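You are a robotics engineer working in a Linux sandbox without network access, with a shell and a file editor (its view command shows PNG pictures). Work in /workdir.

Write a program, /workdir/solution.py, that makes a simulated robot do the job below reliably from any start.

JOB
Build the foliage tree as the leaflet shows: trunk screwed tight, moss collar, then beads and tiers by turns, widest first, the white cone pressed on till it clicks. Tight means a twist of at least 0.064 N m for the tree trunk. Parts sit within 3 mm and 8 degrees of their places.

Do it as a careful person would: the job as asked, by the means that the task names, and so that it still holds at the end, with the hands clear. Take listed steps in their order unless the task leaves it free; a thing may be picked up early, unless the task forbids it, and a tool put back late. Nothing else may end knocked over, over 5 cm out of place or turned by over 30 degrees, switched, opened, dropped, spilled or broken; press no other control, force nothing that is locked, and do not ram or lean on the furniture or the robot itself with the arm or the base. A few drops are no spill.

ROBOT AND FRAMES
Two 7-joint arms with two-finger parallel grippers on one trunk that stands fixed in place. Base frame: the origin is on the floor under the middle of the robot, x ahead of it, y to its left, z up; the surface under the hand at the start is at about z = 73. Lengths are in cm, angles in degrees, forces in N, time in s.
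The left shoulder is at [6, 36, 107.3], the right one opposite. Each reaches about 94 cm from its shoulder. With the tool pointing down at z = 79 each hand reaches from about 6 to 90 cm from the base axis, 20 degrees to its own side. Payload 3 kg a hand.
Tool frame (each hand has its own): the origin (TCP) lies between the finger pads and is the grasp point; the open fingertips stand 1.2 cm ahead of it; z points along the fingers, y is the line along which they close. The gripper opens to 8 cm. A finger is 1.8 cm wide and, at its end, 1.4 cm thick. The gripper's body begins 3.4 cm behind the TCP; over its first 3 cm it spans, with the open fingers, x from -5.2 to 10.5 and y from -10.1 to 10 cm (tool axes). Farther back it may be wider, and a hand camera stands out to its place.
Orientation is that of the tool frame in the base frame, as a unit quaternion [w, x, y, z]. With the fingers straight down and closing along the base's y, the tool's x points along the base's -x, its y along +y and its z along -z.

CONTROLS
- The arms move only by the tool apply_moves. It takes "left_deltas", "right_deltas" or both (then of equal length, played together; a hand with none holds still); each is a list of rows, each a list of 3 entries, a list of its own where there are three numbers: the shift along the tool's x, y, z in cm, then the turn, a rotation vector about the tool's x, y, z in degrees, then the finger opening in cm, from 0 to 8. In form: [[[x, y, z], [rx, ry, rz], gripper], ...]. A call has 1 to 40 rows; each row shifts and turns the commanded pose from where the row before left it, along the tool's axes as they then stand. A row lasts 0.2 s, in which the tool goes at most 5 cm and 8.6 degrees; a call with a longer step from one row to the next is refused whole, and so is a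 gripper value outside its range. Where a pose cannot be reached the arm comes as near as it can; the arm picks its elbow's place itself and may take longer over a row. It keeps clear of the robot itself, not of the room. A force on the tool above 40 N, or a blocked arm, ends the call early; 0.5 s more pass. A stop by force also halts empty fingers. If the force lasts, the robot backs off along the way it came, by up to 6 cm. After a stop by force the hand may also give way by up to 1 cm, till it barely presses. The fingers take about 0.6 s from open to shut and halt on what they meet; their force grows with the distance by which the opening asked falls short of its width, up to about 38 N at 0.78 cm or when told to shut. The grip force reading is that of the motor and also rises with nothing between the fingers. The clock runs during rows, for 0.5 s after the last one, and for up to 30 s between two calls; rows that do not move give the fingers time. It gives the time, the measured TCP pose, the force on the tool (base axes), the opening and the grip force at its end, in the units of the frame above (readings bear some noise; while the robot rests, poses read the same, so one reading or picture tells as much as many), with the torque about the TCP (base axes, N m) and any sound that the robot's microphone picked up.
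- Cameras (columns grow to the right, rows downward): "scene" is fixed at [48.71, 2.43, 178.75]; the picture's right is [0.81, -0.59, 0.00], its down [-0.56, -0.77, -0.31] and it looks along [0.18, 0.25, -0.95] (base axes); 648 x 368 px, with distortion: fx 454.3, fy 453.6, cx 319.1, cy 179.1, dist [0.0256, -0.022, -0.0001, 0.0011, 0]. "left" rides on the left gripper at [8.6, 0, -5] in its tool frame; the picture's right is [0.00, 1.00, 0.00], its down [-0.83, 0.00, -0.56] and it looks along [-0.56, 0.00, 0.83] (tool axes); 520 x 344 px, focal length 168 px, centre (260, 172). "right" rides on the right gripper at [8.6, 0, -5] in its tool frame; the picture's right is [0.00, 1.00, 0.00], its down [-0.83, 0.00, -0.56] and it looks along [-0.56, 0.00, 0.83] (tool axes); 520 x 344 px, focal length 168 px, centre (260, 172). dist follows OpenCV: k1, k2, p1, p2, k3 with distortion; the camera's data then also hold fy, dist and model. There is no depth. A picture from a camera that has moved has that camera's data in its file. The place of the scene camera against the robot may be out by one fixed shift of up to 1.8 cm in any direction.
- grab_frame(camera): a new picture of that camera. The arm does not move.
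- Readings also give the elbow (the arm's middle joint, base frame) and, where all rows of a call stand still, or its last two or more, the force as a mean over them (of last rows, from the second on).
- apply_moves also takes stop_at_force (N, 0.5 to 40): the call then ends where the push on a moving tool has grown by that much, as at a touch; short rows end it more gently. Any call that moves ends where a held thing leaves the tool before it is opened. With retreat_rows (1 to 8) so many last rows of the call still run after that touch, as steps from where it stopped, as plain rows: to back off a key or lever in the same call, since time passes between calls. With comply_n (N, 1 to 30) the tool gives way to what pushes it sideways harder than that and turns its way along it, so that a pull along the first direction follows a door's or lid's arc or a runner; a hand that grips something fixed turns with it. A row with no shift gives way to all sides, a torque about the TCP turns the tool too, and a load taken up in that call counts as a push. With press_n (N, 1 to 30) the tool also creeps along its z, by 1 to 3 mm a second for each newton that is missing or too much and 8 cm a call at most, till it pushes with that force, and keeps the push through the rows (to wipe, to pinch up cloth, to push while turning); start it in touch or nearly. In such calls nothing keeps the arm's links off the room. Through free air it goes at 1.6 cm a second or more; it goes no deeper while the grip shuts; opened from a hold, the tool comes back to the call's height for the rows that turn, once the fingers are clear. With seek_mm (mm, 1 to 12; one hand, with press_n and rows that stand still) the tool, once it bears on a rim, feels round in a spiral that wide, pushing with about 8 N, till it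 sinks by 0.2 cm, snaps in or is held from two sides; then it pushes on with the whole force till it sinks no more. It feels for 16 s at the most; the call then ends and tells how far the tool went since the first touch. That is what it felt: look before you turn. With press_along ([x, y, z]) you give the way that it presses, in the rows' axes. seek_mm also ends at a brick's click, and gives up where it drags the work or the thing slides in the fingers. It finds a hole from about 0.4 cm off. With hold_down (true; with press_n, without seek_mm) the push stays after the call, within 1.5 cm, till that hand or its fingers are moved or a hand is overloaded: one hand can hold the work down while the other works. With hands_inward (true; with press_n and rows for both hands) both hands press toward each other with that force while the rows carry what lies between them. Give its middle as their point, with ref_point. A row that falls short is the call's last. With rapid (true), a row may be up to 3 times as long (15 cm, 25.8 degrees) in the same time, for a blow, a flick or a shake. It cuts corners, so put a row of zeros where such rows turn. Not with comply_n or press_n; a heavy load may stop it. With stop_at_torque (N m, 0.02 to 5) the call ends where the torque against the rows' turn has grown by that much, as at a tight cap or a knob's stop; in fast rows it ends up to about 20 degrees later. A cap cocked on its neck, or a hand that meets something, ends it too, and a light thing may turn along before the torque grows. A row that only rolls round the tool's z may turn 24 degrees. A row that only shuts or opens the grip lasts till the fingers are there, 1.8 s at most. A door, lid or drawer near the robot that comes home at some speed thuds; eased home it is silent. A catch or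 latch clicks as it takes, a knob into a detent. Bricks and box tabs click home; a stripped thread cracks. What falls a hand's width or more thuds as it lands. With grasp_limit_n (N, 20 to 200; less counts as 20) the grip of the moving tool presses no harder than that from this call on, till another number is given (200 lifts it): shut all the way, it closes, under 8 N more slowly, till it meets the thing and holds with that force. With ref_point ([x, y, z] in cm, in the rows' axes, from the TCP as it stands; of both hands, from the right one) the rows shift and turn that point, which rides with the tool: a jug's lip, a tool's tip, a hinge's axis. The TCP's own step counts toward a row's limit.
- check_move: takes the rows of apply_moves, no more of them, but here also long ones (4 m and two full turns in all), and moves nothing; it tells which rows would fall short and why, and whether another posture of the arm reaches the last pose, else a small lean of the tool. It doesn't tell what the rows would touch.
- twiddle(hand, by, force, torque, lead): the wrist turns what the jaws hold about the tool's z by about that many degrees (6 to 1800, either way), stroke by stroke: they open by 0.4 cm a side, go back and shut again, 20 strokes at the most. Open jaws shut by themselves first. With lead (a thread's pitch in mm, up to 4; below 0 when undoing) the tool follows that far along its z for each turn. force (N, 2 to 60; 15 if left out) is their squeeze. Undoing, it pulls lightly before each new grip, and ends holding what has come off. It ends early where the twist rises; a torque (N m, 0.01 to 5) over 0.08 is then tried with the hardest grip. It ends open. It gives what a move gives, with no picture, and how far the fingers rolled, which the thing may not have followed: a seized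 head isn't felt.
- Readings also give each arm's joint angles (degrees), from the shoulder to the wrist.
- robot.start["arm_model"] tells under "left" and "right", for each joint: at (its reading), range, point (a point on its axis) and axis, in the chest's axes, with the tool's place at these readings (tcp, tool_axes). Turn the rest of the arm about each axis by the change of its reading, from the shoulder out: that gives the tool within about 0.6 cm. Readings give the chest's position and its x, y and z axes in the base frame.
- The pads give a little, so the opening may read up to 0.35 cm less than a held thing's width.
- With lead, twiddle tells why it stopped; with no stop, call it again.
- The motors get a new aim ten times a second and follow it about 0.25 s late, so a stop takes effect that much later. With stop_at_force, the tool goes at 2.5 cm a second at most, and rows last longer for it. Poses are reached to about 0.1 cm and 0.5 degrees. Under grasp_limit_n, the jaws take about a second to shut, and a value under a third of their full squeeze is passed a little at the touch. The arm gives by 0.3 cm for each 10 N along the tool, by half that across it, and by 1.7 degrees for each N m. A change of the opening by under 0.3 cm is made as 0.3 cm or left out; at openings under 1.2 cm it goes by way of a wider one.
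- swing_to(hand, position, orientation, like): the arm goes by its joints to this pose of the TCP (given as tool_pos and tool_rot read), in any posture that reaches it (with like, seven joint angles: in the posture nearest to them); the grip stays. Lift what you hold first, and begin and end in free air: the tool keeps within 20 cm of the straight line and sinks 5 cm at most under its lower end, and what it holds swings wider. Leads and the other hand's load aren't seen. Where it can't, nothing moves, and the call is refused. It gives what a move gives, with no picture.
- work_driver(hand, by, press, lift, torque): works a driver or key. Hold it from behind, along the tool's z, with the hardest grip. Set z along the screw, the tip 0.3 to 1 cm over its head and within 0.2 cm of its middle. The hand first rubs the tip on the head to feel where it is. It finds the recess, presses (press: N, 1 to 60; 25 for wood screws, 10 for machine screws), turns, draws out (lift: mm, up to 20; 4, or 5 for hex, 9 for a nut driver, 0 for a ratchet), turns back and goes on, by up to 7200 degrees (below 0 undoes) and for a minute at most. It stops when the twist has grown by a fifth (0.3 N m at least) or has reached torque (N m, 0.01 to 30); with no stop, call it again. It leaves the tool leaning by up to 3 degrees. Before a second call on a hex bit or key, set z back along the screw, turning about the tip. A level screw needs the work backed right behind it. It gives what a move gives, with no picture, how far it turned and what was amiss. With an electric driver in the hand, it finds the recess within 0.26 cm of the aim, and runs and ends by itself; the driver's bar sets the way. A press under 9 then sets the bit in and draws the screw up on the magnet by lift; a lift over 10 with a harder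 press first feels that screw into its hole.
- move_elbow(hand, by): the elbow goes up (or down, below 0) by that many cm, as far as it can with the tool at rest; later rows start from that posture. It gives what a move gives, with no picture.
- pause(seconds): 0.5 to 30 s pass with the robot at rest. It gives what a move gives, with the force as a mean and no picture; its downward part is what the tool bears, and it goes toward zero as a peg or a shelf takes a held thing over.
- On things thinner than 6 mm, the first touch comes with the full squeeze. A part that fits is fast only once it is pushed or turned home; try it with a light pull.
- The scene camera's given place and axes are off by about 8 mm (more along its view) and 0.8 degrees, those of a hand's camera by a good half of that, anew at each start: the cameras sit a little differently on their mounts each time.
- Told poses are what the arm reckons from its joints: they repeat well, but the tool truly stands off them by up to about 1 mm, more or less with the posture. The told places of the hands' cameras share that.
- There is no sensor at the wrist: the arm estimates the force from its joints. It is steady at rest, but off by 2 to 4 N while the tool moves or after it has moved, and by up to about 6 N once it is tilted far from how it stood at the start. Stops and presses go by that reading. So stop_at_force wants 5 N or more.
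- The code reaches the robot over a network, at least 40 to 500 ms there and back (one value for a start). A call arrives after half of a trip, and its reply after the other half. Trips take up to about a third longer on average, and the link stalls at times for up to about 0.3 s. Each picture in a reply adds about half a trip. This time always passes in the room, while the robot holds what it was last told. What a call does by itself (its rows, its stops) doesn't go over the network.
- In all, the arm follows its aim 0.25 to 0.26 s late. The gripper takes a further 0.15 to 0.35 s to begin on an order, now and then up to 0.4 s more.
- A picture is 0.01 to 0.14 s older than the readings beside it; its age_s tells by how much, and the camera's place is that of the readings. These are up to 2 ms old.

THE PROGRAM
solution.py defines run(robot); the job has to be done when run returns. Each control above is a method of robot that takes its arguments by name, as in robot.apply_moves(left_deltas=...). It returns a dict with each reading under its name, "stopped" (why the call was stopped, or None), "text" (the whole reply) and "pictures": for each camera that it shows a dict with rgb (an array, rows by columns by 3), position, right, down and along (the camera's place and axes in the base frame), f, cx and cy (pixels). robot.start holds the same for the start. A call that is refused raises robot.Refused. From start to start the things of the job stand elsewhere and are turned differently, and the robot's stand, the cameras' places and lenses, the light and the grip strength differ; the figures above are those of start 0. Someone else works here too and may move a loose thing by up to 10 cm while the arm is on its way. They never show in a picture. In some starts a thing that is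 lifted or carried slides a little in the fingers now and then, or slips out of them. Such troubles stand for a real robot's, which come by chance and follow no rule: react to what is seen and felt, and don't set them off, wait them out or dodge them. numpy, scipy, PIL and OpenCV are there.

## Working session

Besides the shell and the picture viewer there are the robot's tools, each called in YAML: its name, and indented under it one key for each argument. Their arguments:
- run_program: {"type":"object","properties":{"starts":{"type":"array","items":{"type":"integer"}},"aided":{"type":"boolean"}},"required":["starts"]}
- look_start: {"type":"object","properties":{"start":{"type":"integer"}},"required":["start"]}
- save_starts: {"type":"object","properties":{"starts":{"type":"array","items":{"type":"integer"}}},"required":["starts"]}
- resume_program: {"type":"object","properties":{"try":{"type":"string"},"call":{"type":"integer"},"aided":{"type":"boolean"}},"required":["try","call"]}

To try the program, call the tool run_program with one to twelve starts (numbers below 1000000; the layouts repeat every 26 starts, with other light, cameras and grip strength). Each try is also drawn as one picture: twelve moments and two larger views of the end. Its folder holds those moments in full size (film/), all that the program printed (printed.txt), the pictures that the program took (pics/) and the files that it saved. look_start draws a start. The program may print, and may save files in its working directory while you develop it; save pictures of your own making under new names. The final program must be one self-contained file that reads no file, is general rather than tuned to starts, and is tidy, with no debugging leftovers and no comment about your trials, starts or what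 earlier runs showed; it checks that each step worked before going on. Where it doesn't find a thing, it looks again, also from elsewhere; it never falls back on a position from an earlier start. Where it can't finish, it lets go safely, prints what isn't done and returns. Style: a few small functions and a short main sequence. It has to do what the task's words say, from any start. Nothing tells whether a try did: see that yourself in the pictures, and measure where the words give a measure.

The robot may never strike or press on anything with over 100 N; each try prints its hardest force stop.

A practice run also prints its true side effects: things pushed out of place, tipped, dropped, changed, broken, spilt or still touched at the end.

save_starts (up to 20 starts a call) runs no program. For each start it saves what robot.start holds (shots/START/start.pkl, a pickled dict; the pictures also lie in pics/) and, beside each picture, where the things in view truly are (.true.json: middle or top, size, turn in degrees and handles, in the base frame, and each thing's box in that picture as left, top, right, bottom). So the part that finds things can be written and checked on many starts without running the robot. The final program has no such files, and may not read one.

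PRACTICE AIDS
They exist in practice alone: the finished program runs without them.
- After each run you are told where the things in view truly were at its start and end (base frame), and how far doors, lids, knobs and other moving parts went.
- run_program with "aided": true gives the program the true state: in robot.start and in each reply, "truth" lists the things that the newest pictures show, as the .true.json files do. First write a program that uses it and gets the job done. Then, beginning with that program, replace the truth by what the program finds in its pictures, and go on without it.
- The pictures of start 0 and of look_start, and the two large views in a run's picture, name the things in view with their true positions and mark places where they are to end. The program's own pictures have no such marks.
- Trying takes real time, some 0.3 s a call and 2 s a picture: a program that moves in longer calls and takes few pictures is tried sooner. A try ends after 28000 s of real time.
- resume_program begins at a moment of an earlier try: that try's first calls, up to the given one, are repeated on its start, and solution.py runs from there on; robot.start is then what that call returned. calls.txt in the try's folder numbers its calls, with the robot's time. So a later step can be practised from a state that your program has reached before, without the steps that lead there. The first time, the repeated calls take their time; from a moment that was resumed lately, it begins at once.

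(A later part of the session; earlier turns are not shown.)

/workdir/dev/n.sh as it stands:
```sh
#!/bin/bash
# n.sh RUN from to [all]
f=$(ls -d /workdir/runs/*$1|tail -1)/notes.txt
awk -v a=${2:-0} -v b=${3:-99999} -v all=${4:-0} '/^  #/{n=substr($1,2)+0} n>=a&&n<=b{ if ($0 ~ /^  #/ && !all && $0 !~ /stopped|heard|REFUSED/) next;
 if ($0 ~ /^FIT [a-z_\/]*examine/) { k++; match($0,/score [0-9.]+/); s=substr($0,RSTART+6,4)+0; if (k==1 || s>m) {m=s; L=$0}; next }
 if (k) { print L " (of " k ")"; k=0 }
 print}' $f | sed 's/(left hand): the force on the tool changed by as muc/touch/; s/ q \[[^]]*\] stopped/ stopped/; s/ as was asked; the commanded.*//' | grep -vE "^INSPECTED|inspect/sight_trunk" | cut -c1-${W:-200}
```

run_program:
  starts: [240,241,242,243,244,245,246,247,248,249,250,251]
  aided: true

```text
start 240: the program ran to its end; ended at 1711 s after 865 calls; force stops 0; side effects: none; picture: runs/023_start240/film.png
truly, at the start (base frame, cm): moss collar middle [67.2, 40.0, 74.6], turned -90.0 degrees; spacer bead middle [79.7, 33.3, 74.7], turned -90.0 degrees; widest tier middle [82.7, 58.0, 75.2], turned -90.0 degrees; spacer bead middle [79.6, 27.5, 74.7], turned -90.0 degrees; wide tier middle [83.7, -3.5, 74.9], turned -90.0 degrees; spacer bead middle [79.7, 21.7, 74.7], turned -90.0 degrees; middle tier middle [81.7, 11.3, 75.2], turned -90.0 degrees; spacer bead middle [70.2, 9.0, 74.7], turned -90.0 degrees; narrow tier middle [79.7, 42.7, 74.9], turned -90.0 degrees; spacer bead middle [72.3, 3.0, 74.7], turned -90.0 degrees; narrowest tier middle [69.2, 50.0, 75.2], turned -90.0 degrees; tree trunk middle [67.7, 16.0, 81.7], turned -90.0 degrees; white cone topper middle [85.4, 30.5, 76.2], turned -90.0 degrees;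 concrete tree base middle [67.7, 27.5, 76.8], turned -90.0 degrees
truly, at the end (base frame, cm): moss collar middle [67.7, 27.4, 78.6], turned 161.0 degrees; widest tier middle [67.7, 27.4, 80.5], turned -114.0 degrees; wide tier middle [67.7, 27.3, 83.4], turned -18.0 degrees; middle tier middle [67.7, 27.3, 85.7], turned -80.0 degrees; narrow tier middle [67.6, 27.4, 88.6], turned 161.0 degrees; narrowest tier middle [67.7, 27.4, 90.9], turned -6.0 degrees; white cone topper middle [67.7, 27.4, 94.4], turned -103.0 degrees; concrete tree base middle [67.7, 27.4, 76.8], turned -152.0 degrees
[179] TEST DROP trunk [65.18 27.89 89.02]
[184] Setback: test drop
[865] The tree is built.

start 241: the program ran to its end; ended at 1850 s after 924 calls; force stops 0; side effects: none; picture: runs/023_start241/film.png
truly, at the start (base frame, cm): moss collar middle [67.2, 40.0, 74.6], turned -90.0 degrees; spacer bead middle [79.7, 33.3, 74.7], turned -90.0 degrees; widest tier middle [82.7, 58.0, 75.2], turned -90.0 degrees; spacer bead middle [79.6, 27.5, 74.7], turned -90.0 degrees; wide tier middle [83.7, -3.5, 74.9], turned -90.0 degrees; spacer bead middle [79.7, 21.7, 74.7], turned -90.0 degrees; middle tier middle [81.7, 11.3, 75.2], turned -90.0 degrees; spacer bead middle [70.2, 9.0, 74.7], turned -90.0 degrees; narrow tier middle [79.7, 42.7, 74.9], turned -90.0 degrees; spacer bead middle [72.3, 3.0, 74.7], turned -90.0 degrees; narrowest tier middle [69.2, 50.0, 75.2], turned -90.0 degrees; tree trunk middle [67.7, 16.0, 81.7], turned -90.0 degrees; white cone topper middle [85.4, 30.5, 76.2], turned -90.0 degrees; concrete tree base middle [67.7, 27.5, 76.8], turned -90.0 degrees
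truly, at the end (base frame, cm): moss collar middle [67.8, 27.4, 78.6], turned 159.0 degrees; widest tier middle [67.7, 27.5, 80.5], turned -122.0 degrees; wide tier middle [67.7, 27.5, 83.4], turned -17.0 degrees; middle tier middle [67.7, 27.5, 85.7], turned -77.0 degrees; narrow tier middle [67.7, 27.4, 88.6], turned 160.0 degrees; narrowest tier middle [67.8, 27.5, 90.9], turned -6.0 degrees; white cone topper middle [67.7, 27.5, 94.4], turned -89.0 degrees; concrete tree base middle [67.7, 27.5, 76.8], turned -94.0 degrees
[113] Setback: stopped in row 6 (left hand): the held thing left the tool; the commanded pose is now the measured one
[179] TEST DROP trunk [65.46 27.6  89.12]
[184] Setback: test drop
[214] Setback: stopped in row 1 (left hand): the held thing left the tool; the commanded pose is now the measured one
[924] The tree is built.

start 242: the program ran to its end; ended at 3593 s after 1817 calls; force stops 0; side effects: none; picture: runs/023_start242/film.png
truly, at the start (base frame, cm): moss collar middle [67.2, 40.0, 74.6], turned -90.0 degrees; spacer bead middle [79.7, 33.3, 74.7], turned -90.0 degrees; widest tier middle [82.7, 58.0, 75.2], turned -90.0 degrees; spacer bead middle [79.6, 27.5, 74.7], turned -90.0 degrees; wide tier middle [83.7, -3.5, 74.9], turned -90.0 degrees; spacer bead middle [79.7, 21.7, 74.7], turned -90.0 degrees; middle tier middle [81.7, 11.3, 75.2], turned -90.0 degrees; spacer bead middle [70.2, 9.0, 74.7], turned -90.0 degrees; narrow tier middle [79.7, 42.7, 74.9], turned -90.0 degrees; spacer bead middle [72.3, 3.0, 74.7], turned -90.0 degrees; narrowest tier middle [69.2, 50.0, 75.2], turned -90.0 degrees; tree trunk middle [67.7, 16.0, 81.7], turned -90.0 degrees; white cone topper middle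 [85.4, 30.5, 76.2], turned -90.0 degrees; concrete tree base middle [67.7, 27.5, 76.8], turned -90.0 degrees
truly, at the end (base frame, cm): moss collar middle [67.7, 27.4, 78.6], turned -75.0 degrees; widest tier middle [67.7, 27.5, 80.5], turned -114.0 degrees; wide tier middle [67.7, 27.4, 83.4], turned -21.0 degrees; middle tier middle [67.7, 27.5, 85.7], turned -77.0 degrees; narrow tier middle [67.7, 27.5, 88.6], turned 158.0 degrees; narrowest tier middle [67.6, 27.5, 90.9], turned -149.0 degrees; tree trunk middle [67.7, 27.5, 85.7], turned -96.0 degrees; white cone topper middle [93.4, 23.2, 74.0], turned 7.0 degrees; concrete tree base middle [67.7, 27.5, 76.8], turned -91.0 degrees
[47] Setback: the moss collar has gone from its place
[116] Setback: stopped in row 8 (left hand): the held thing left the tool; the commanded pose is now the measured one
[214] TEST DROP trunk [65.2  27.1  89.24]
[219] Setback: test drop
[237] Setback: the white cone is out of the hand's reach
[256] Setback: the white cone is out of the hand's reach
[275] Setback: the white cone is out of the hand's reach
[294] Setback: the white cone is out of the hand's reach
[313] Setback: the white cone is out of the hand's reach
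[473] TEST DROP bead [67.65 27.57 98.22]
[478] Setback: test drop
[586] TEST DROP bead [67.68 27.54 99.43]
[591] Setback: test drop
[643] Setback: stopped in row 5 (left hand): the held thing left the tool; the commanded pose is now the measured one
[746] TEST DROP bead [67.67 27.59 98.99]
[751] Setback: test drop
[855] TEST DROP bead [67.7  27.53 96.73]
[860] Setback: test drop
[1010] TEST DROP bead [ 67.71  27.58 100.77]
[1015] Setback: test drop
[1173] Setback: the arm can't get to where it would look from
[1205] Setback: the arm can't get to where it would look from
[1237] Setback: the arm can't get to where it would look from
[1269] Setback: the arm can't get to where it would look from
[1301] Setback: the arm can't get to where it would look from
[1333] Setback: the arm can't get to where it would look from
[1365] Setback: the arm can't get to where it would look from
[1397] Setback: the arm can't get to where it would look from
[1429] Setback: the arm can't get to where it would look from
[1461] Setback: the arm can't get to where it would look from
[1493] Setback: the arm can't get to where it would look from
[1525] Setback: the arm can't get to where it would look from
[1557] Setback: the arm can't get to where it would look from
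[1589] Setback: the arm can't get to where it would look from
[1621] Setback: the arm can't get to where it would look from
[1653] Setback: the arm can't get to where it would look from
[1685] Setback: the arm can't get to where it would look from
[1717] Setback: the arm can't get to where it would look from
[1749] Setback: the arm can't get to where it would look from
[1781] Setback: the arm can't get to where it would look from
[1813] Setback: the arm can't get to where it would look from
[1817] Not done (the arm can't get to where it would look from): white cone.

start 243: the program ran to its end; ended at 2986 s after 1314 calls; force stops 0; side effects: none; picture: runs/023_start243/film.png
truly, at the start (base frame, cm): moss collar middle [67.2, 40.0, 74.6], turned -90.0 degrees; spacer bead middle [79.7, 33.3, 74.7], turned -90.0 degrees; widest tier middle [82.7, 58.0, 75.2], turned -90.0 degrees; spacer bead middle [79.6, 27.5, 74.7], turned -90.0 degrees; wide tier middle [83.7, -3.5, 74.9], turned -90.0 degrees; spacer bead middle [79.7, 21.7, 74.7], turned -90.0 degrees; middle tier middle [81.7, 11.3, 75.2], turned -90.0 degrees; spacer bead middle [70.2, 9.0, 74.7], turned -90.0 degrees; narrow tier middle [79.7, 42.7, 74.9], turned -90.0 degrees; spacer bead middle [72.3, 3.0, 74.7], turned -90.0 degrees; narrowest tier middle [69.2, 50.0, 75.2], turned -90.0 degrees; tree trunk middle [67.7, 16.0, 81.7], turned -90.0 degrees; white cone topper middle [85.4, 30.5, 76.2], turned -90.0 degrees; concrete tree base middle [67.7, 27.5, 76.8], turned -90.0 degrees; tree board middle [76.2, 27.5, 75.0], turned -90.0 degrees
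truly, at the end (base frame, cm): moss collar middle [67.7, 27.5, 78.6], turned 157.0 degrees; widest tier middle [67.6, 27.6, 80.5], turned -114.0 degrees; wide tier middle [67.6, 27.6, 83.4], turned -19.0 degrees; middle tier middle [67.6, 27.6, 85.7], turned -73.0 degrees; narrow tier middle [67.6, 27.6, 88.6], turned 158.0 degrees; narrowest tier middle [67.6, 27.6, 90.9], turned -5.0 degrees; white cone topper middle [67.6, 27.6, 94.4], turned 98.0 degrees; concrete tree base middle [67.6, 27.6, 76.8], turned -91.0 degrees
[413] Setback: stopped in row 4 (left hand): the held thing left the tool; the commanded pose is now the measured one
[449] Setback: the trunk finds no footing
[482] Setback: the trunk has gone from its place
[729] TEST DROP widest tier [67.58 27.57 96.3 ]
[734] Setback: test drop
[838] TEST DROP wide tier [67.62 27.5  97.34]
[843] Setback: test drop
[945] TEST DROP middle tier [67.61 27.58 98.68]
[950] Setback: test drop
[1056] TEST DROP narrow tier [67.6  27.59 96.76]
[1061] Setback: test drop
[1172] TEST DROP narrowest tier [67.57 27.59 97.38]
[1177] Setback: test drop
[1230] Setback: stopped (left hand): the held thing left the tool; the commanded pose is now the measured one
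[1288] TEST DROP white cone [67.54 27.68 97.83]
[1293] Setback: test drop
[1314] The tree is built.

start 244: the program ran to its end; ended at 1872 s after 954 calls; force stops 0; side effects: none; picture: runs/023_start244/film.png
truly, at the start (base frame, cm): moss collar middle [67.2, 40.0, 74.6], turned -90.0 degrees; spacer bead middle [79.7, 33.3, 74.7], turned -90.0 degrees; widest tier middle [82.7, 58.0, 75.2], turned -90.0 degrees; spacer bead middle [79.6, 27.5, 74.7], turned -90.0 degrees; wide tier middle [83.7, -3.5, 74.9], turned -90.0 degrees; spacer bead middle [79.7, 21.7, 74.7], turned -90.0 degrees; middle tier middle [81.7, 11.3, 75.2], turned -90.0 degrees; spacer bead middle [70.2, 9.0, 74.7], turned -90.0 degrees; narrow tier middle [79.7, 42.7, 74.9], turned -90.0 degrees; spacer bead middle [72.3, 3.0, 74.7], turned -90.0 degrees; narrowest tier middle [69.2, 50.0, 75.2], turned -90.0 degrees; tree trunk middle [67.7, 16.0, 81.7], turned -90.0 degrees; white cone topper middle [85.4, 30.5, 76.2], turned -90.0 degrees; concrete tree base middle [67.7, 27.5, 76.8], turned -90.0 degrees; tree board middle [76.2, 27.5, 75.0], turned -90.0 degrees
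truly, at the end (base frame, cm): moss collar middle [67.7, 27.4, 78.6], turned 159.0 degrees; widest tier middle [67.6, 27.5, 80.5], turned -115.0 degrees; wide tier middle [67.7, 27.5, 83.4], turned -21.0 degrees; middle tier middle [67.7, 27.5, 85.7], turned -78.0 degrees; narrow tier middle [67.6, 27.5, 88.6], turned 156.0 degrees; narrowest tier middle [67.7, 27.5, 90.9], turned -6.0 degrees; white cone topper middle [67.7, 27.4, 94.4], turned -18.0 degrees; concrete tree base middle [67.7, 27.4, 76.8], turned -92.0 degrees
[145] Setback: stopped in row 5 (left hand): the held thing left the tool; the commanded pose is now the measured one
[454] Setback: stopped in row 2 (left hand): the held thing left the tool; the commanded pose is now the measured one
[842] Setback: the white cone is not in sight
[883] Setback: the arm can't get to where it would look from
[902] Setback: the white cone is not in sight
[943] Setback: the arm can't get to where it would look from
[954] The tree is built.

start 245: the program ran to its end; ended at 1710 s after 840 calls; force stops 0; side effects: none; picture: runs/023_start245/film.png
truly, at the start (base frame, cm): moss collar middle [67.2, 40.0, 74.6], turned -90.0 degrees; spacer bead middle [79.7, 33.3, 74.7], turned -90.0 degrees; widest tier middle [82.7, 58.0, 75.2], turned -90.0 degrees; spacer bead middle [79.6, 27.5, 74.7], turned -90.0 degrees; wide tier middle [83.7, -3.5, 74.9], turned -90.0 degrees; spacer bead middle [79.7, 21.7, 74.7], turned -90.0 degrees; middle tier middle [81.7, 11.3, 75.2], turned -90.0 degrees; spacer bead middle [70.2, 9.0, 74.7], turned -90.0 degrees; narrow tier middle [79.7, 42.7, 74.9], turned -90.0 degrees; spacer bead middle [72.3, 3.0, 74.7], turned -90.0 degrees; narrowest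 tier middle [69.2, 50.0, 75.2], turned -90.0 degrees; tree trunk middle [67.7, 16.0, 81.7], turned -90.0 degrees; white cone topper middle [85.4, 30.5, 76.2], turned -90.0 degrees; concrete tree base middle [67.7, 27.5, 76.8], turned -90.0 degrees
truly, at the end (base frame, cm): moss collar middle [67.8, 27.5, 78.6], turned -164.0 degrees; widest tier middle [67.8, 27.5, 80.5], turned -123.0 degrees; wide tier middle [67.8, 27.4, 83.4], turned -18.0 degrees; middle tier middle [67.7, 27.5, 85.7], turned -78.0 degrees; narrow tier middle [67.7, 27.4, 88.6], turned 161.0 degrees; narrowest tier middle [67.7, 27.5, 90.9], turned -6.0 degrees; white cone topper middle [67.8, 27.5, 94.4], turned -113.0 degrees; concrete tree base middle [67.8, 27.5, 76.8], turned -92.0 degrees
[840] The tree is built.

start 246: the program ran to its end; ended at 1788 s after 823 calls; force stops 0; side effects: none; picture: runs/023_start246/film.png
truly, at the start (base frame, cm): moss collar middle [67.2, 40.0, 74.6], turned -90.0 degrees; spacer bead middle [79.7, 33.3, 74.7], turned -90.0 degrees; widest tier middle [82.7, 58.0, 75.2], turned -90.0 degrees; spacer bead middle [79.6, 27.5, 74.7], turned -90.0 degrees; wide tier middle [83.7, -3.5, 74.9], turned -90.0 degrees; spacer bead middle [79.7, 21.7, 74.7], turned -90.0 degrees; middle tier middle [81.7, 11.3, 75.2], turned -90.0 degrees; spacer bead middle [70.2, 9.0, 74.7], turned -90.0 degrees; narrow tier middle [79.7, 42.7, 74.9], turned -90.0 degrees; spacer bead middle [72.3, 3.0, 74.7], turned -90.0 degrees; narrowest tier middle [69.2, 50.0, 75.2], turned -90.0 degrees; tree trunk middle [67.7, 16.0, 81.7], turned -90.0 degrees; white cone topper middle [85.4, 30.5, 76.2], turned -90.0 degrees; concrete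 tree base middle [67.7, 27.5, 76.8], turned -90.0 degrees
truly, at the end (base frame, cm): moss collar middle [67.6, 27.5, 78.6], turned 161.0 degrees; widest tier middle [67.6, 27.5, 80.5], turned -108.0 degrees; wide tier middle [67.6, 27.5, 83.4], turned -18.0 degrees; middle tier middle [67.6, 27.4, 85.7], turned -73.0 degrees; narrow tier middle [67.7, 27.5, 88.6], turned 160.0 degrees; narrowest tier middle [67.7, 27.4, 90.9], turned -6.0 degrees; white cone topper middle [67.6, 27.5, 94.4], turned -89.0 degrees; concrete tree base middle [67.6, 27.5, 76.8], turned -94.0 degrees
[351] Setback: stopped (left hand): the held thing left the tool; the commanded pose is now the measured one
[823] The tree is built.

start 247: the program ran to its end; ended at 1861 s after 860 calls; force stops 0; side effects: none; picture: runs/023_start247/film.png
truly, at the start (base frame, cm): moss collar middle [67.2, 40.0, 74.6], turned -90.0 degrees; spacer bead middle [79.7, 33.3, 74.7], turned -90.0 degrees; widest tier middle [82.7, 58.0, 75.2], turned -90.0 degrees; spacer bead middle [79.6, 27.5, 74.7], turned -90.0 degrees; wide tier middle [83.7, -3.5, 74.9], turned -90.0 degrees; spacer bead middle [79.7, 21.7, 74.7], turned -90.0 degrees; middle tier middle [81.7, 11.3, 75.2], turned -90.0 degrees; spacer bead middle [70.2, 9.0, 74.7], turned -90.0 degrees; narrow tier middle [79.7, 42.7, 74.9], turned -90.0 degrees; spacer bead middle [72.3, 3.0, 74.7], turned -90.0 degrees; narrowest tier middle [69.2, 50.0, 75.2], turned -90.0 degrees; tree trunk middle [67.7, 16.0, 81.7], turned -90.0 degrees; white cone topper middle [85.4, 30.5, 76.2], turned -90.0 degrees; concrete tree base middle [67.7, 27.5, 76.8], turned -90.0 degrees; tree board middle [76.2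, 27.5, 75.0], turned -90.0 degrees
truly, at the end (base frame, cm): moss collar middle [67.7, 27.5, 78.6], turned 160.0 degrees; widest tier middle [67.7, 27.5, 80.5], turned -117.0 degrees; wide tier middle [67.6, 27.5, 83.4], turned -18.0 degrees; middle tier middle [67.6, 27.4, 85.7], turned -81.0 degrees; narrow tier middle [67.6, 27.5, 88.6], turned 159.0 degrees; narrowest tier middle [67.7, 27.4, 90.9], turned -5.0 degrees; white cone topper middle [67.7, 27.4, 94.4], turned -76.0 degrees; concrete tree base middle [67.7, 27.4, 76.8], turned -94.0 degrees
[838] Setback: the white cone is not in sight
[860] The tree is built.

start 248: the program ran to its end; ended at 1916 s after 855 calls; force stops 0; side effects: none; picture: runs/023_start248/film.png
truly, at the start (base frame, cm): moss collar middle [67.2, 40.0, 74.6], turned -90.0 degrees; spacer bead middle [79.7, 33.3, 74.7], turned -90.0 degrees; widest tier middle [82.7, 58.0, 75.2], turned -90.0 degrees; spacer bead middle [79.6, 27.5, 74.7], turned -90.0 degrees; wide tier middle [83.7, -3.5, 74.9], turned -90.0 degrees; spacer bead middle [79.7, 21.7, 74.7], turned -90.0 degrees; middle tier middle [81.7, 11.3, 75.2], turned -90.0 degrees; spacer bead middle [70.2, 9.0, 74.7], turned -90.0 degrees; narrow tier middle [79.7, 42.7, 74.9], turned -90.0 degrees; spacer bead middle [72.3, 3.0, 74.7], turned -90.0 degrees; narrowest tier middle [69.2, 50.0, 75.2], turned -90.0 degrees; tree trunk middle [67.7, 16.0, 81.7], turned -90.0 degrees; white cone topper middle [85.4, 30.5, 76.2], turned -90.0 degrees; concrete tree base middle [67.7, 27.5, 76.8], turned -90.0 degrees
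truly, at the end (base frame, cm): moss collar middle [67.8, 27.4, 78.6], turned -153.0 degrees; widest tier middle [67.8, 27.4, 80.5], turned -112.0 degrees; wide tier middle [67.8, 27.4, 83.4], turned -19.0 degrees; middle tier middle [67.8, 27.4, 85.7], turned -77.0 degrees; narrow tier middle [67.8, 27.4, 88.6], turned 160.0 degrees; narrowest tier middle [67.9, 27.4, 90.9], turned -126.0 degrees; white cone topper middle [67.8, 27.4, 94.4], turned -103.0 degrees; concrete tree base middle [67.8, 27.4, 76.8], turned -94.0 degrees
[835] Setback: the white cone is not in sight
[855] The tree is built.

start 249: the program ran to its end; ended at 2457 s after 1195 calls; force stops 0; side effects: none; picture: runs/023_start249/film.png
truly, at the start (base frame, cm): moss collar middle [67.2, 40.0, 74.6], turned -90.0 degrees; spacer bead middle [79.7, 33.3, 74.7], turned -90.0 degrees; widest tier middle [82.7, 58.0, 75.2], turned -90.0 degrees; spacer bead middle [79.6, 27.5, 74.7], turned -90.0 degrees; wide tier middle [83.7, -3.5, 74.9], turned -90.0 degrees; spacer bead middle [79.7, 21.7, 74.7], turned -90.0 degrees; middle tier middle [81.7, 11.3, 75.2], turned -90.0 degrees; spacer bead middle [70.2, 9.0, 74.7], turned -90.0 degrees; narrow tier middle [79.7, 42.7, 74.9], turned -90.0 degrees; spacer bead middle [72.3, 3.0, 74.7], turned -90.0 degrees; narrowest tier middle [69.2, 50.0, 75.2], turned -90.0 degrees; tree trunk middle [67.7, 16.0, 81.7], turned -90.0 degrees; white cone topper middle [85.4, 30.5, 76.2], turned -90.0 degrees; concrete tree base middle [67.7, 27.5, 76.8], turned -90.0 degrees
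truly, at the end (base frame, cm): moss collar middle [67.6, 27.4, 78.6], turned 159.0 degrees; spacer bead middle [70.3, 34.7, 74.7], turned -92.0 degrees; widest tier middle [67.6, 27.4, 80.5], turned -111.0 degrees; wide tier middle [83.7, -3.5, 74.9], turned -90.0 degrees; spacer bead middle [64.1, 7.6, 74.7], turned -113.0 degrees; middle tier middle [81.7, 11.3, 75.2], turned -90.0 degrees; spacer bead middle [70.2, 9.0, 74.7], turned -90.0 degrees; narrow tier middle [79.8, 42.9, 74.9], turned -90.0 degrees; spacer bead middle [72.3, 3.0, 74.7], turned -90.0 degrees; narrowest tier middle [69.2, 50.0, 75.2], turned -90.0 degrees; tree trunk middle [67.6, 27.5, 85.7], turned 45.0 degrees; white cone topper middle [67.2, 58.6, 76.2], turned -138.0 degrees; concrete tree base middle [67.6, 27.5, 76.8], turned -90.0 degrees
[140] Setback: stopped (left hand): the held thing left the tool; the commanded pose is now the measured one
[182] Setback: the trunk sits badly in the fingers
[529] Setback: stopped (left hand): the held thing left the tool; the commanded pose is now the measured one
[577] Setback: stopped in row 1 (left hand): the force on the tool changed by as much as was asked; the commanded pose now lies on the row's line, as far along as the tool got
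[604] Setback: the widest tier has gone from its place
[631] Setback: the widest tier has gone from its place
[658] Setback: the widest tier has gone from its place
[693] Setback: the fingers landed on something by the widest tier
[720] Setback: the widest tier has gone from its place
[747] Setback: the widest tier has gone from its place
[774] Setback: the widest tier has gone from its place
[801] Setback: the widest tier has gone from its place
[828] Setback: the widest tier has gone from its place
[863] Setback: the fingers landed on something by the widest tier
[890] Setback: the widest tier has gone from its place
[917] Setback: the widest tier has gone from its place
[950] Setback: stopped in row 1 (left hand): the force on the tool changed by as much as was asked; the commanded pose now lies on the row's line, as far along as the tool got
[985] Setback: the fingers landed on something by the widest tier
[1020] Setback: the fingers landed on something by the widest tier
[1055] Setback: the fingers landed on something by the widest tier
[1090] Setback: the fingers landed on something by the widest tier
[1195] Not done (the fingers landed on something by the widest tier): widest tier, bead, wide tier, bead, middle tier, bead, narrow tier, bead, narrowest tier, white cone.

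start 250: the program ran to its end; ended at 1933 s after 827 calls; force stops 0; side effects: none; picture: runs/023_start250/film.png
truly, at the start (base frame, cm): moss collar middle [67.2, 40.0, 74.6], turned -90.0 degrees; spacer bead middle [79.7, 33.3, 74.7], turned -90.0 degrees; widest tier middle [82.7, 58.0, 75.2], turned -90.0 degrees; spacer bead middle [79.6, 27.5, 74.7], turned -90.0 degrees; wide tier middle [83.7, -3.5, 74.9], turned -90.0 degrees; spacer bead middle [79.7, 21.7, 74.7], turned -90.0 degrees; middle tier middle [81.7, 11.3, 75.2], turned -90.0 degrees; spacer bead middle [70.2, 9.0, 74.7], turned -90.0 degrees; narrow tier middle [79.7, 42.7, 74.9], turned -90.0 degrees; spacer bead middle [72.3, 3.0, 74.7], turned -90.0 degrees; narrowest tier middle [69.2, 50.0, 75.2], turned -90.0 degrees; tree trunk middle [67.7, 16.0, 81.7], turned -90.0 degrees; white cone topper middle [85.4, 30.5, 76.2], turned -90.0 degrees; concrete tree base middle [67.7, 27.5, 76.8], turned -90.0 degrees
truly, at the end (base frame, cm): moss collar middle [67.7, 27.6, 78.6], turned 162.0 degrees; widest tier middle [67.7, 27.5, 80.5], turned -109.0 degrees; wide tier middle [67.7, 27.5, 83.4], turned -18.0 degrees; middle tier middle [67.8, 27.5, 85.7], turned -78.0 degrees; narrow tier middle [67.7, 27.5, 88.6], turned 161.0 degrees; narrowest tier middle [67.7, 27.5, 90.9], turned 1.0 degrees; white cone topper middle [67.7, 27.5, 94.4], turned -67.0 degrees; concrete tree base middle [67.7, 27.5, 76.8], turned -92.0 degrees
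[827] The tree is built.

start 251: the program ran to its end; ended at 2169 s after 1033 calls; force stops 0; side effects: none; picture: runs/023_start251/film.png
truly, at the start (base frame, cm): moss collar middle [67.2, 40.0, 74.6], turned -90.0 degrees; spacer bead middle [79.7, 33.3, 74.7], turned -90.0 degrees; widest tier middle [82.7, 58.0, 75.2], turned -90.0 degrees; spacer bead middle [79.6, 27.5, 74.7], turned -90.0 degrees; wide tier middle [83.7, -3.5, 74.9], turned -90.0 degrees; spacer bead middle [79.7, 21.7, 74.7], turned -90.0 degrees; middle tier middle [81.7, 11.3, 75.2], turned -90.0 degrees; spacer bead middle [70.2, 9.0, 74.7], turned -90.0 degrees; narrow tier middle [79.7, 42.7, 74.9], turned -90.0 degrees; spacer bead middle [72.3, 3.0, 74.7], turned -90.0 degrees; narrowest tier middle [69.2, 50.0, 75.2], turned -90.0 degrees; tree trunk middle [67.7, 16.0, 81.7], turned -90.0 degrees; white cone topper middle [85.4, 30.5, 76.2], turned -90.0 degrees; concrete tree base middle [67.7, 27.5, 76.8], turned -90.0 degrees
truly, at the end (base frame, cm): moss collar middle [67.7, 27.5, 78.6], turned 160.0 degrees; widest tier middle [67.6, 27.5, 80.5], turned -113.0 degrees; wide tier middle [67.6, 27.6, 83.4], turned -17.0 degrees; middle tier middle [67.6, 27.5, 85.7], turned -78.0 degrees; narrow tier middle [67.7, 27.6, 88.6], turned 159.0 degrees; narrowest tier middle [67.6, 27.5, 90.9], turned -6.0 degrees; white cone topper middle [67.7, 27.5, 94.4], turned -78.0 degrees; concrete tree base middle [67.7, 27.5, 76.8], turned -93.0 degrees
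[415] Setback: the bead finds no footing
[547] Setback: the bead does not go on
[1033] The tree is built.
```

```bash
cd /workdir/dev; W=230 ./n.sh 023_start249 100 700 | cut -c1-330
```

```text
SWING relocate/set_down/carry room 3.1 z [-0.05  0.17 -0.98] y [ 0.95  0.31 -0.  ] q [ 32.  24.  -5.  91.  -5.  73. -43.]
FIT survey/find_trunk trunk pic26 score 0.58 foot [67.63 15.94 74.15] moved [-0.14  0.19  0.  ] axis [0. 0. 1.] err [-0.07 -0.06] top 0.15 tilt 0
SURVEY done=0 pic26 base(67.8,27.8):0.86 trunk(67.8,15.8):0.61 widest ti(82.0,57.5):0.53 wide tier(83.3,-2.8):0.64 middle ti(81.5,11.8):0.49 narrow ti(79.3,42.5):0.51 narrowest(69.3,50.0):0.64 moss coll(67.0,40.2):0.87 bead(64.0,7
FIT examine bead pic28 score 0.60 foot [79.65 27.48 74.15] moved [ 0.13 -0.02  0.  ] axis [0. 0. 1.] err [ 0.05 -0.02] top 0.05 tilt 0 (of 1)
EXAMINED bead [79.65 27.48 74.15] [0. 0. 1.] err [ 0.05 -0.02] top 0.05 tilt 0
SWING relocate/take room 3.0 z [ 0.17 -0.04 -0.98] y [-0.21 -0.98 -0.  ] q [  -9.   33.   20.   83.  -12.   57. -179.]
FIT relocate/take bead pic29 score 0.59 foot [79.67 27.44 74.15] moved [ 0.02 -0.03  0.  ] axis [0. 0. 1.] err [ 0.07 -0.06] top 0.05 tilt 0
  #140 323s swing relocate/set_down/carry [78.12, 18.8, 102.04] gap 0.0 F [-2.8, 1.9, -1.2] q [4, 32, 12, 83, -11, 56, -155] heard: thud | stopped (left hand): the held thing left the tool; the commanded pose 
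PRINT Setback: stopped (left hand): the held thing left the tool; the commanded pose is now the measured one
FIT survey/find_trunk trunk pic32 score 0.59 foot [67.64 15.98 74.15] moved [-0.13 -0.02  0.  ] axis [0. 0. 1.] err [-0.06 -0.02] top 0.15 tilt 0
SURVEY done=0 pic32 base(67.8,27.8):0.85 trunk(67.8,16.0):0.57 widest ti(82.5,57.5):0.54 wide tier(83.5,-2.8):0.62 middle ti(81.5,11.5):0.52 narrow ti(79.3,42.5):0.49 narrowest(69.3,50.0):0.67 moss coll(67.3,40.0):0.86 bead(64.0,7
FIT examine trunk pic34 score 0.69 foot [67.64 16.05 74.15] moved [0.   0.07 0.  ] axis [0. 0. 1.] err [-0.06  0.05] top 0.15 tilt 0 (of 1)
EXAMINED trunk [67.64 16.05 74.15] [0. 0. 1.] err [-0.06  0.05] top 0.15 tilt 0
SWING fetch/take room 11.8 z [ 0.  0. -1.] y [ 0.59 -0.81  0.  ] q [  18.   19.   -0.   99.   -0.   62. -126.]
FIT fetch/take trunk pic35 score 0.82 foot [67.35 15.84 74.15] moved [-0.3  -0.21  0.  ] axis [0. 0. 1.] err [-0.35 -0.16] top 0.15 tilt 0
SWING fetch/stand_trunk/carry room 15.6 z [-0. -0. -1.] y [ 0.59 -0.81  0.  ] q [   7.   15.    0.  105.    0.   60. -136.]
  #178 387s apply ch/stand_trunk/touch_off [69.62, 25.45, 94.12] gap 1.47 F [-2.2, 1.4, 0.6] stopped in row 3 touchh
TOUCHED trunk slid 3.43 [69.52 25.33 80.32]
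FIT fetch/stand_trunk trunk pic36 score 0.37 foot [68.63 25.21 80.31] moved [-0.89 -0.12  0.02] axis [0.07 0.02 1.  ] err [-0.05 -0.87] top -1.23 tilt 8
FIT fetch/stand_trunk base pic36 score 0.53 foot [67.53 27.44 74.15] moved [-0.24 -0.31  0.  ] axis [0. 0. 1.] err [-0.17 -0.06] top -1.35 tilt 0
PRINT Setback: the trunk sits badly in the fingers
SWING recover/set_down/carry room 15.1 z [-0. -0. -1.] y [ 0.41 -0.91  0.  ] q [  18.   19.    0.   99.    0.   62. -138.]
  #193 409s apply recover/set_down/lower [67.32, 15.91, 91.94] gap 1.47 F [-2.5, 1.0, 0.1] stopped in row 15 touch
  #196 412s apply recover/set_down/lower [67.56, 15.79, 91.95] gap 1.47 F [-2.3, 1.8, 2.1] stopped in row 4 touchh
  #199 416s apply recover/set_down/lower [67.43, 16.01, 91.98] gap 1.47 F [-3.1, 0.9, 0.1] stopped in row 6 touchh
  #202 420s apply recover/set_down/lower [67.37, 15.92, 91.97] gap 1.45 F [-3.6, 0.5, 0.4] stopped in row 5 touchh
  #207 426s apply recover/set_down/lower [67.3, 15.77, 91.95] gap 1.45 F [-2.2, 3.1, 0.3] stopped in row 6 touchh
  #212 432s apply recover/set_down/lower [67.4, 15.76, 91.96] gap 1.45 F [-3.6, 1.2, -0.6] stopped in row 5 touchh
  #215 435s apply recover/set_down/lower [67.45, 15.66, 91.98] gap 1.45 F [-0.9, 1.9, 1.4] stopped in row 4 touchh
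  #220 441s apply recover/set_down/lower [67.73, 15.8, 91.96] gap 1.45 F [-2.0, 0.3, -0.1] stopped in row 6 touchh
  #225 447s apply recover/set_down/lower [67.74, 16.13, 91.99] gap 1.45 F [-3.7, 1.2, 0.5] stopped in row 5 touchh
  #230 453s apply recover/set_down/lower [67.53, 16.14, 91.98] gap 1.45 F [-3.9, 1.9, -0.1] stopped in row 5 touchh
  #235 459s apply recover/set_down/lower [67.27, 16.08, 92.0] gap 1.45 F [-4.0, 1.6, 2.2] stopped in row 4 touchh
  #238 462s apply recover/set_down/lower [67.06, 15.91, 92.01] gap 1.45 F [-3.6, 0.8, 2.9] stopped in row 4 touchh
  #241 466s apply recover/set_down/lower [67.08, 15.8, 92.0] gap 1.45 F [-3.6, 0.4, -0.1] stopped in row 5 touchh
  #246 472s apply recover/set_down/lower [67.29, 15.63, 91.98] gap 1.45 F [-4.1, 1.4, 0.6] stopped in row 6 touchh
  #251 478s apply recover/set_down/lower [67.47, 15.42, 91.99] gap 1.45 F [-1.8, -0.3, 1.1] stopped in row 6 touchh
  #256 484s apply recover/set_down/lower [67.7, 15.53, 91.96] gap 1.45 F [-4.4, 0.5, 1.5] stopped in row 4 touchh
  #257 485s apply recover [67.7, 15.56, 91.96] gap 1.45 F [-1.3, 1.3, 0.7] stopped in row 2 touchh
FIT survey/find_trunk trunk pic39 score 0.31 foot [73.88 26.44 74.15] moved [-0.14 -0.06  0.  ] axis [0. 0. 1.] err [-4.32  0.04] top 13.35 tilt 90
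FIT survey/find_trunk trunk pic39 score 0.54 foot [71.13 23.5  75.17] moved [-0.06  1.05 -0.98] axis [ 0.92  0.39 -0.01] err [-0.08  0.09] top -0.83 tilt 90
SURVEY done=0 pic39 base(67.8,27.8):0.80 trunk(74.0,26.5):0.15 trunk(81.8,27.8):0.12 trunk(82.0,28.0):0.22 trunk(78.3,26.8):0.39 trunk(77.8,26.2):0.43 trunk(78.0,26.5):0.23 trunk(73.3,13.8):0.14 trunk(79.8,24.0):0.15 trunk(66.5,13
FIT examine trunk pic41 score 0.50 foot [71.4  23.47 75.  ] moved [ 0.27 -0.03 -0.18] axis [0.92 0.4  0.01] err [0.17 0.11] top -0.79 tilt 90 (of 3)
EXAMINED trunk [71.4  23.47 74.95] [0.92 0.4  0.  ] err [0.17 0.11] top -1.05 tilt 90
SWING fetch/relocate/take room 3.8 z [ 0.  0. -1.] y [ 0.4  -0.92  0.  ] q [   6.   45.   -0.   58.    0.   78. -150.]
FIT fetch/relocate/take trunk pic42 score 0.50 foot [71.34 23.46 74.95] moved [-0.06 -0.01  0.  ] axis [0.92 0.4  0.  ] err [0.1 0.1] top -1.05 tilt 90
SWING fetch/relocate/set_down/carry room 6.5 z [ 0.67  0.75 -0.  ] y [ 0.75 -0.67 -0.  ] q [ 65.  51. -25.  75. -70.  86. -59.]
  #290 559s apply fetch/relocate/set_down [68.17, -3.46, 84.6] gap 1.47 F [-5.6, 0.5, 1.6] stopped in row 24 touch
FIT survey/find_trunk trunk pic45 score 0.25 foot [70.2   2.11 74.15] moved [0.68 1.11 0.  ] axis [0. 0. 1.] err [4.   7.31] top 13.45 tilt 90
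FIT survey/find_trunk trunk pic45 score 0.62 foot [61.23 -9.72 75.55] moved [-0.15  0.6  -0.6 ] axis [ 0.72  0.69 -0.07] err [0.51 0.72] top -0.35 tilt 90
SURVEY done=0 pic45 base(67.8,27.8):0.85 trunk(69.5,1.0):0.19 trunk(71.0,18.2):0.13 trunk(65.5,8.8):0.12 trunk(60.0,-8.5):0.13 trunk(60.8,-8.8):0.21 trunk(66.3,-4.5):0.50 trunk(66.3,-4.5):0.64 trunk(69.3,-0.2):0.38 trunk(71.3,3.0)
FIT examine trunk pic47 score 0.56 foot [71.35  0.36 74.82] moved [-0.84 -0.41  0.26] axis [-0.68 -0.73  0.03] err [-0.02 -0.01] top -0.59 tilt 90 (of 3)
EXAMINED trunk [71.35  0.36 74.95] [-0.68 -0.73  0.  ] err [-0.02 -0.01] top -0.95 tilt 90
SWING fetch/relocate/take room 5.5 z [ 0.  0. -1.] y [ 0.73 -0.68  0.  ] q [ 38.  34.  -0.  75.  -0.  71. -94.]
FIT fetch/relocate/take trunk pic48 score 0.54 foot [70.92 -0.1  74.95] moved [-0.43 -0.46  0.  ] axis [-0.68 -0.73  0.  ] err [-0.45 -0.47] top -0.95 tilt 90
SWING fetch/relocate/set_down/carry room 1.2 z [ 0.08 -1.    0.  ] y [ 1.    0.08 -0.  ] q [ -30.   56.   66.  101.   70.   39. -134.]
  #325 635s apply fetch/relocate/set_down [68.66, -2.34, 87.53] gap 1.47 F [-3.4, 4.9, 2.9] stopped in row 17 touch
FIT survey/find_trunk trunk pic51 score 0.65 foot [68.67 -3.19 74.15] moved [-0.1  -0.69  0.  ] axis [0. 0. 1.] err [-0.03 -0.09] top 0.15 tilt 0
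SURVEY done=0 pic51 base(67.8,27.8):0.85 trunk(68.8,-2.5):0.72 widest ti(82.5,57.5):0.54 wide tier(83.5,-2.8):0.64 middle ti(81.5,11.8):0.48 narrow ti(79.3,42.5):0.50 narrowest(69.3,50.0):0.66 moss coll(67.0,40.2):0.86 bead(64.0,7
FIT examine trunk pic53 score 0.65 foot [68.64 -3.09 74.15] moved [-0.03  0.11  0.  ] axis [0. 0. 1.] err [-0.06  0.01] top 0.15 tilt 0 (of 1)
EXAMINED trunk [68.64 -3.09 74.15] [0. 0. 1.] err [-0.06  0.01] top 0.15 tilt 0
SWING fetch/take room 14.5 z [ 0.  0. -1.] y [-0.21 -0.98  0.  ] q [  32.   38.   -0.   69.   -0.   73. -160.]
FIT fetch/take trunk pic54 score 0.78 foot [68.58 -3.04 74.15] moved [-0.06  0.05  0.  ] axis [0. 0. 1.] err [-0.12  0.06] top 0.15 tilt 0
SWING fetch/stand_trunk/carry room 15.7 z [-0.01  0.   -1.  ] y [-0. -1.  0.] q [   8.   15.    0.  105.    0.   61. -172.]
  #360 702s apply ch/stand_trunk/touch_off [67.77, 24.73, 90.76] gap 1.51 F [-2.1, 1.0, 0.5] stopped in row 20 touch
TOUCHED trunk slid 0.02 [67.8  24.72 80.4 ]
FIT fetch/stand_trunk trunk pic55 score 0.77 foot [67.74 24.69 80.36] moved [-0.02 -0.02  0.  ] axis [0. 0. 1.] err [-0.14  0.  ] top 0.06 tilt 0
FIT fetch/stand_trunk base pic55 score 0.49 foot [67.53 27.57 74.15] moved [-0.24 -0.18  0.  ] axis [0. 0. 1.] err [-0.17  0.07] top -1.35 tilt 0
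  #367 712s apply fetch/stand_trunk/lower [67.51, 27.52, 91.16] gap 1.51 F [-2.0, 0.7, 1.6] stopped in row 10 touch
LOWERED trunk [67.48 27.52 78.55] goal [67.53 27.57 78.15]
FIT survey/find_trunk trunk pic58 score 0.71 foot [67.62 27.54 78.45] moved [-0.15  0.04  0.  ] axis [0. 0. 1.] err [0.02 0.04] top -0.05 tilt 0
SURVEY done=0 pic58 base(67.8,27.8):0.80 trunk(67.8,27.5):0.62 widest ti(82.8,57.5):0.53 wide tier(83.5,-2.8):0.65 middle ti(81.5,11.5):0.45 narrow ti(79.3,42.8):0.50 narrowest(69.3,50.0):0.64 moss coll(67.0,40.0):0.85 bead(77.0,1
FIT screw_trunk/sight_trunk trunk pic60 score 0.70 foot [67.51 27.53 78.15] moved [-0.26 -0.22  0.  ] axis [0. 0. 1.] err [-0.09  0.03] top -0.35 tilt 0
SWING screw_trunk/straddle room 16.1 z [ 0.  0. -1.] y [ 0. -1.  0.] q [   8.   14.    0.  105.   -0.   60. -172.]
  #393 842s twidd screw_trunk [67.65, 27.5, 90.86] gap 2.54 F [-4.4, 0.1, -1.8] q [-9, 25, 18, 111, -10, 46, -110] fingers rolled: 137.0 | strokes: 3 | stopped: the twist at the wrist rose to the torque asked for
SURVEY done=1 pic65 base(67.8,27.8):0.80 widest ti(82.8,57.5):0.54 wide tier(83.3,-2.5):0.64 middle ti(81.5,11.8):0.50 narrow ti(79.5,42.5):0.50 narrowest(69.3,50.0):0.63 moss coll(67.0,40.0):0.86 bead(64.0,7.8):0.67 bead(72.3,3.0
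FIT examine moss collar pic67 score 0.88 foot [67.2  40.01 74.15] moved [0.18 0.01 0.  ] axis [0. 0. 1.] err [-0.    0.01] top 0.05 tilt 0 (of 1)
EXAMINED moss collar [67.2  40.01 74.15] [0. 0. 1.] err [-0.    0.01] top 0.05 tilt 0
SWING fetch/take room 3.3 z [ 0.11 -0.33 -0.94] y [-0.95 -0.31  0.  ] q [ -4.  12.  -5. 111.  25.  57.  86.]
FIT fetch/take moss collar pic68 score 0.89 foot [67.2  40.03 74.15] moved [0.   0.02 0.  ] axis [0. 0. 1.] err [0.   0.03] top 0.05 tilt 0
SWING fetch/mount_part/carry room 15.5 z [-0.34 -0.   -0.94] y [-0.  1. -0.] q [ 6. 28.  1. 83.  2. 89.  7.]
  #436 929s apply tch/mount_part/touch_off [67.58, 28.6, 95.0] gap 4.98 F [-3.7, 2.9, 0.7] stopped in row 13 touch
TOUCHED moss collar slid -0.04 [67.59 28.62 93.92]
LOWERED moss collar [67.71 27.45 89.32] goal [67.61 27.5  89.25]
  #442 940s apply fetch/release [67.7, 27.46, 90.96] gap 6.76 F [-1.3, 2.2, 0.3] q [6, 35, 2, 90, 2, 75, 6] heard: thud
SURVEY done=2 pic73 base(67.8,27.8):0.73 widest ti(82.3,57.5):0.53 wide tier(83.5,-2.8):0.64 middle ti(81.5,11.5):0.49 narrow ti(79.5,42.5):0.50 narrowest(69.5,50.0):0.64 bead(64.0,7.8):0.71 bead(77.0,18.0):0.70 bead(72.3,3.2):0.6
FIT examine bead pic75 score 0.66 foot [76.96 17.91 74.15] moved [-0.06 -0.09  0.  ] axis [0. 0. 1.] err [-0.04  0.01] top 0.05 tilt 180 (of 1)
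EXAMINED bead [76.96 17.91 74.15] [0. 0. 1.] err [-0.04  0.01] top 0.05 tilt 180
SWING fetch/take room 2.7 z [-0.16  0.07 -0.98] y [0.41 0.91 0.  ] q [15. 48. -1. 51. -1. 91. -9.]
FIT fetch/take bead pic76 score 0.64 foot [76.99 17.91 74.15] moved [0.03 0.01 0.  ] axis [0. 0. 1.] err [-0.01  0.01] top 0.05 tilt 180
SWING fetch/mount_part/carry room 14.6 z [-0.17  0.04 -0.98] y [ 0.21  0.98 -0.  ] q [ 8. 21. -0. 95. -1. 75. -4.]
  #484 1026s apply tch/mount_part/touch_off [67.78, 28.59, 94.73] gap 2.46 F [-2.8, 1.9, 1.1] stopped in row 14 touch
TOUCHED bead slid -0.12 [67.79 28.58 93.94]
LOWERED bead [67.55 27.54 89.28] goal [67.6  27.52 89.25]
  #490 1038s apply fetch/release [67.54, 27.54, 90.67] gap 3.97 F [-0.9, 0.6, 0.6] q [8, 29, 0, 102, 0, 60, -4] heard: thud
SURVEY done=3 pic81 base(67.8,27.8):0.71 widest ti(82.5,57.5):0.54 wide tier(83.3,-2.8):0.64 middle ti(81.5,11.5):0.50 narrow ti(79.3,42.5):0.51 narrowest(69.3,50.0):0.64 bead(64.0,7.8):0.70 bead(72.3,3.0):0.65 bead(70.3,9.0):0.47
FIT examine widest tier pic83 score 0.72 foot [82.66 58.06 75.05] moved [0.14 0.56 0.  ] axis [0. 0. 1.] err [-0.04  0.06] top 0.05 tilt 0 (of 1)
EXAMINED widest tier [82.66 58.06 75.05] [0. 0. 1.] err [-0.04  0.06] top 0.05 tilt 0
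SWING fetch/take room 5.6 z [ 0.16  0.07 -0.98] y [ 0.41 -0.91  0.  ] q [ -15.   45.   -1.   59.   -1.   66. -172.]
FIT fetch/take widest tier pic84 score 0.71 foot [82.65 58.07 75.05] moved [-0.01  0.02  0.  ] axis [0. 0. 1.] err [-0.05  0.07] top 0.05 tilt 0
  #529 1116s swing fetch/mount_part/carry [74.83, 34.95, 104.44] gap 0.0 F [-3.3, -0.9, 1.0] q [1, 21, 0, 98, -2, 51, -170] heard: thud | stopped (left hand): the held thing left the tool; the commanded pose 
PRINT Setback: stopped (left hand): the held thing left the tool; the commanded pose is now the measured one
SWING free_tip/straddle room 17.5 z [ 0.  0. -1.] y [ 0. -1.  0.] q [   8.   15.    0.  105.   -0.   60. -172.]
SWING free_tip/straddle room 17.5 z [ 0.  0. -1.] y [ 0.99 -0.1   0.  ] q [  8.  15.   0. 105.  -0.  60. -88.]
SURVEY done=3 pic89 base(67.5,27.2):0.55 widest ti(72.8,33.0):0.38 wide tier(83.3,-2.8):0.63 middle ti(81.3,11.5):0.46 narrow ti(79.5,42.8):0.50 narrowest(69.5,50.0):0.65 bead(64.0,7.8):0.68 bead(70.3,9.0):0.68 bead(72.3,3.2):0.66
FIT examine widest tier pic91 score 0.55 foot [73.05 34.38 75.05] moved [0.28 1.38 0.  ] axis [0. 0. 1.] err [0.65 0.28] top -6.25 tilt 22 (of 3)
EXAMINED widest tier [73.05 34.38 75.05] [0. 0. 1.] err [0.65 0.28] top -6.25 tilt 22
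SWING fetch/relocate/take room 3.4 z [-0.07 -0.64 -0.77] y [-0.99  0.1   0.  ] q [-11.  30.   3.  86.  38.  79.  63.]
FIT fetch/relocate/take widest tier pic92 score 0.75 foot [72.61 35.18 75.05] moved [-0.44  0.79  0.  ] axis [0. 0. 1.] err [0.21 1.08] top -6.35 tilt 22
  #577 1215s apply fetch/relocate/take [72.78, 34.91, 79.96] gap 4.6 F [-1.9, 3.8, 2.3] stopped in row 1 touchh
PRINT Setback: stopped in row 1 touchh
SURVEY done=3 pic97 base(67.5,27.2):0.60 widest ti(72.0,33.2):0.35 wide tier(83.5,-3.2):0.63 middle ti(81.3,11.8):0.52 narrow ti(79.3,42.8):0.51 narrowest(69.0,50.0):0.66 bead(64.0,7.8):0.52 bead(70.3,9.0):0.48 bead(72.0,3.2):0.48
FIT examine widest tier pic99 score 0.47 foot [72.6  34.05 74.84] moved [ 0.58  0.8  -0.22] axis [0. 0. 1.] err [ 1.6  -1.15] top -5.96 tilt 22 (of 3)
PRINT Setback: the widest tier has gone from its place
SURVEY done=3 pic104 base(67.5,27.2):0.59 widest ti(70.5,34.5):0.36 wide tier(83.5,-2.8):0.64 middle ti(81.3,11.8):0.48 narrow ti(79.3,42.8):0.50 narrowest(69.3,50.0):0.64 bead(64.0,7.8):0.68 bead(72.0,3.2):0.65 bead(70.3,9.0):0.5
FIT examine widest tier pic106 score 0.51 foot [70.33 35.6  75.05] moved [-0.19  1.1   0.  ] axis [0. 0. 1.] err [ 1.43 -0.  ] top -6.05 tilt 22 (of 3)
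PRINT Setback: the widest tier has gone from its place
SURVEY done=3 pic111 base(67.8,27.2):0.55 widest ti(69.0,36.5):0.38 wide tier(83.0,-2.8):0.63 middle ti(81.3,11.8):0.49 narrow ti(79.3,42.8):0.49 narrowest(69.3,50.0):0.66 bead(64.0,7.8):0.72 bead(72.3,3.2):0.68 bead(70.3,9.0):0.6
FIT examine widest tier pic113 score 0.51 foot [69.95 37.46 76.64] moved [0.93 0.96 1.59] axis [0. 0. 1.] err [0.45 0.26] top -3.56 tilt 18 (of 3)
PRINT Setback: the widest tier has gone from its place
SURVEY done=3 pic118 base(67.8,27.5):0.66 widest ti(69.5,36.5):0.43 wide tier(83.0,-3.0):0.62 middle ti(81.3,11.8):0.50 narrow ti(79.3,42.8):0.50 narrowest(69.0,50.0):0.62 bead(72.0,3.2):0.56 bead(70.3,9.0):0.51 bead(64.0,7.8):0.4
FIT examine widest tier pic120 score 0.54 foot [69.84 37.53 76.78] moved [0.32 1.03 1.73] axis [0. 0. 1.] err [0.34 0.33] top -3.42 tilt 18 (of 3)
EXAMINED widest tier [69.84 37.53 76.78] [0. 0. 1.] err [0.34 0.33] top -3.42 tilt 18
SWING fetch/relocate/take room 4.1 z [-0.31 -0.14 -0.94] y [-0.41  0.91  0.  ] q [-7. 31.  5. 79.  5. 89. 20.]
FIT fetch/relocate/take widest tier pic121 score 0.69 foot [69.73 37.69 76.78] moved [-0.1   0.15  0.  ] axis [0. 0. 1.] err [0.23 0.49] top -3.42 tilt 18
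  #693 1451s apply fetch/relocate/take [69.77, 37.71, 80.03] gap 4.6 F [-2.9, 3.0, 1.8] stopped in row 3 touchh
PRINT Setback: the fingers landed on something by the widest tier
```

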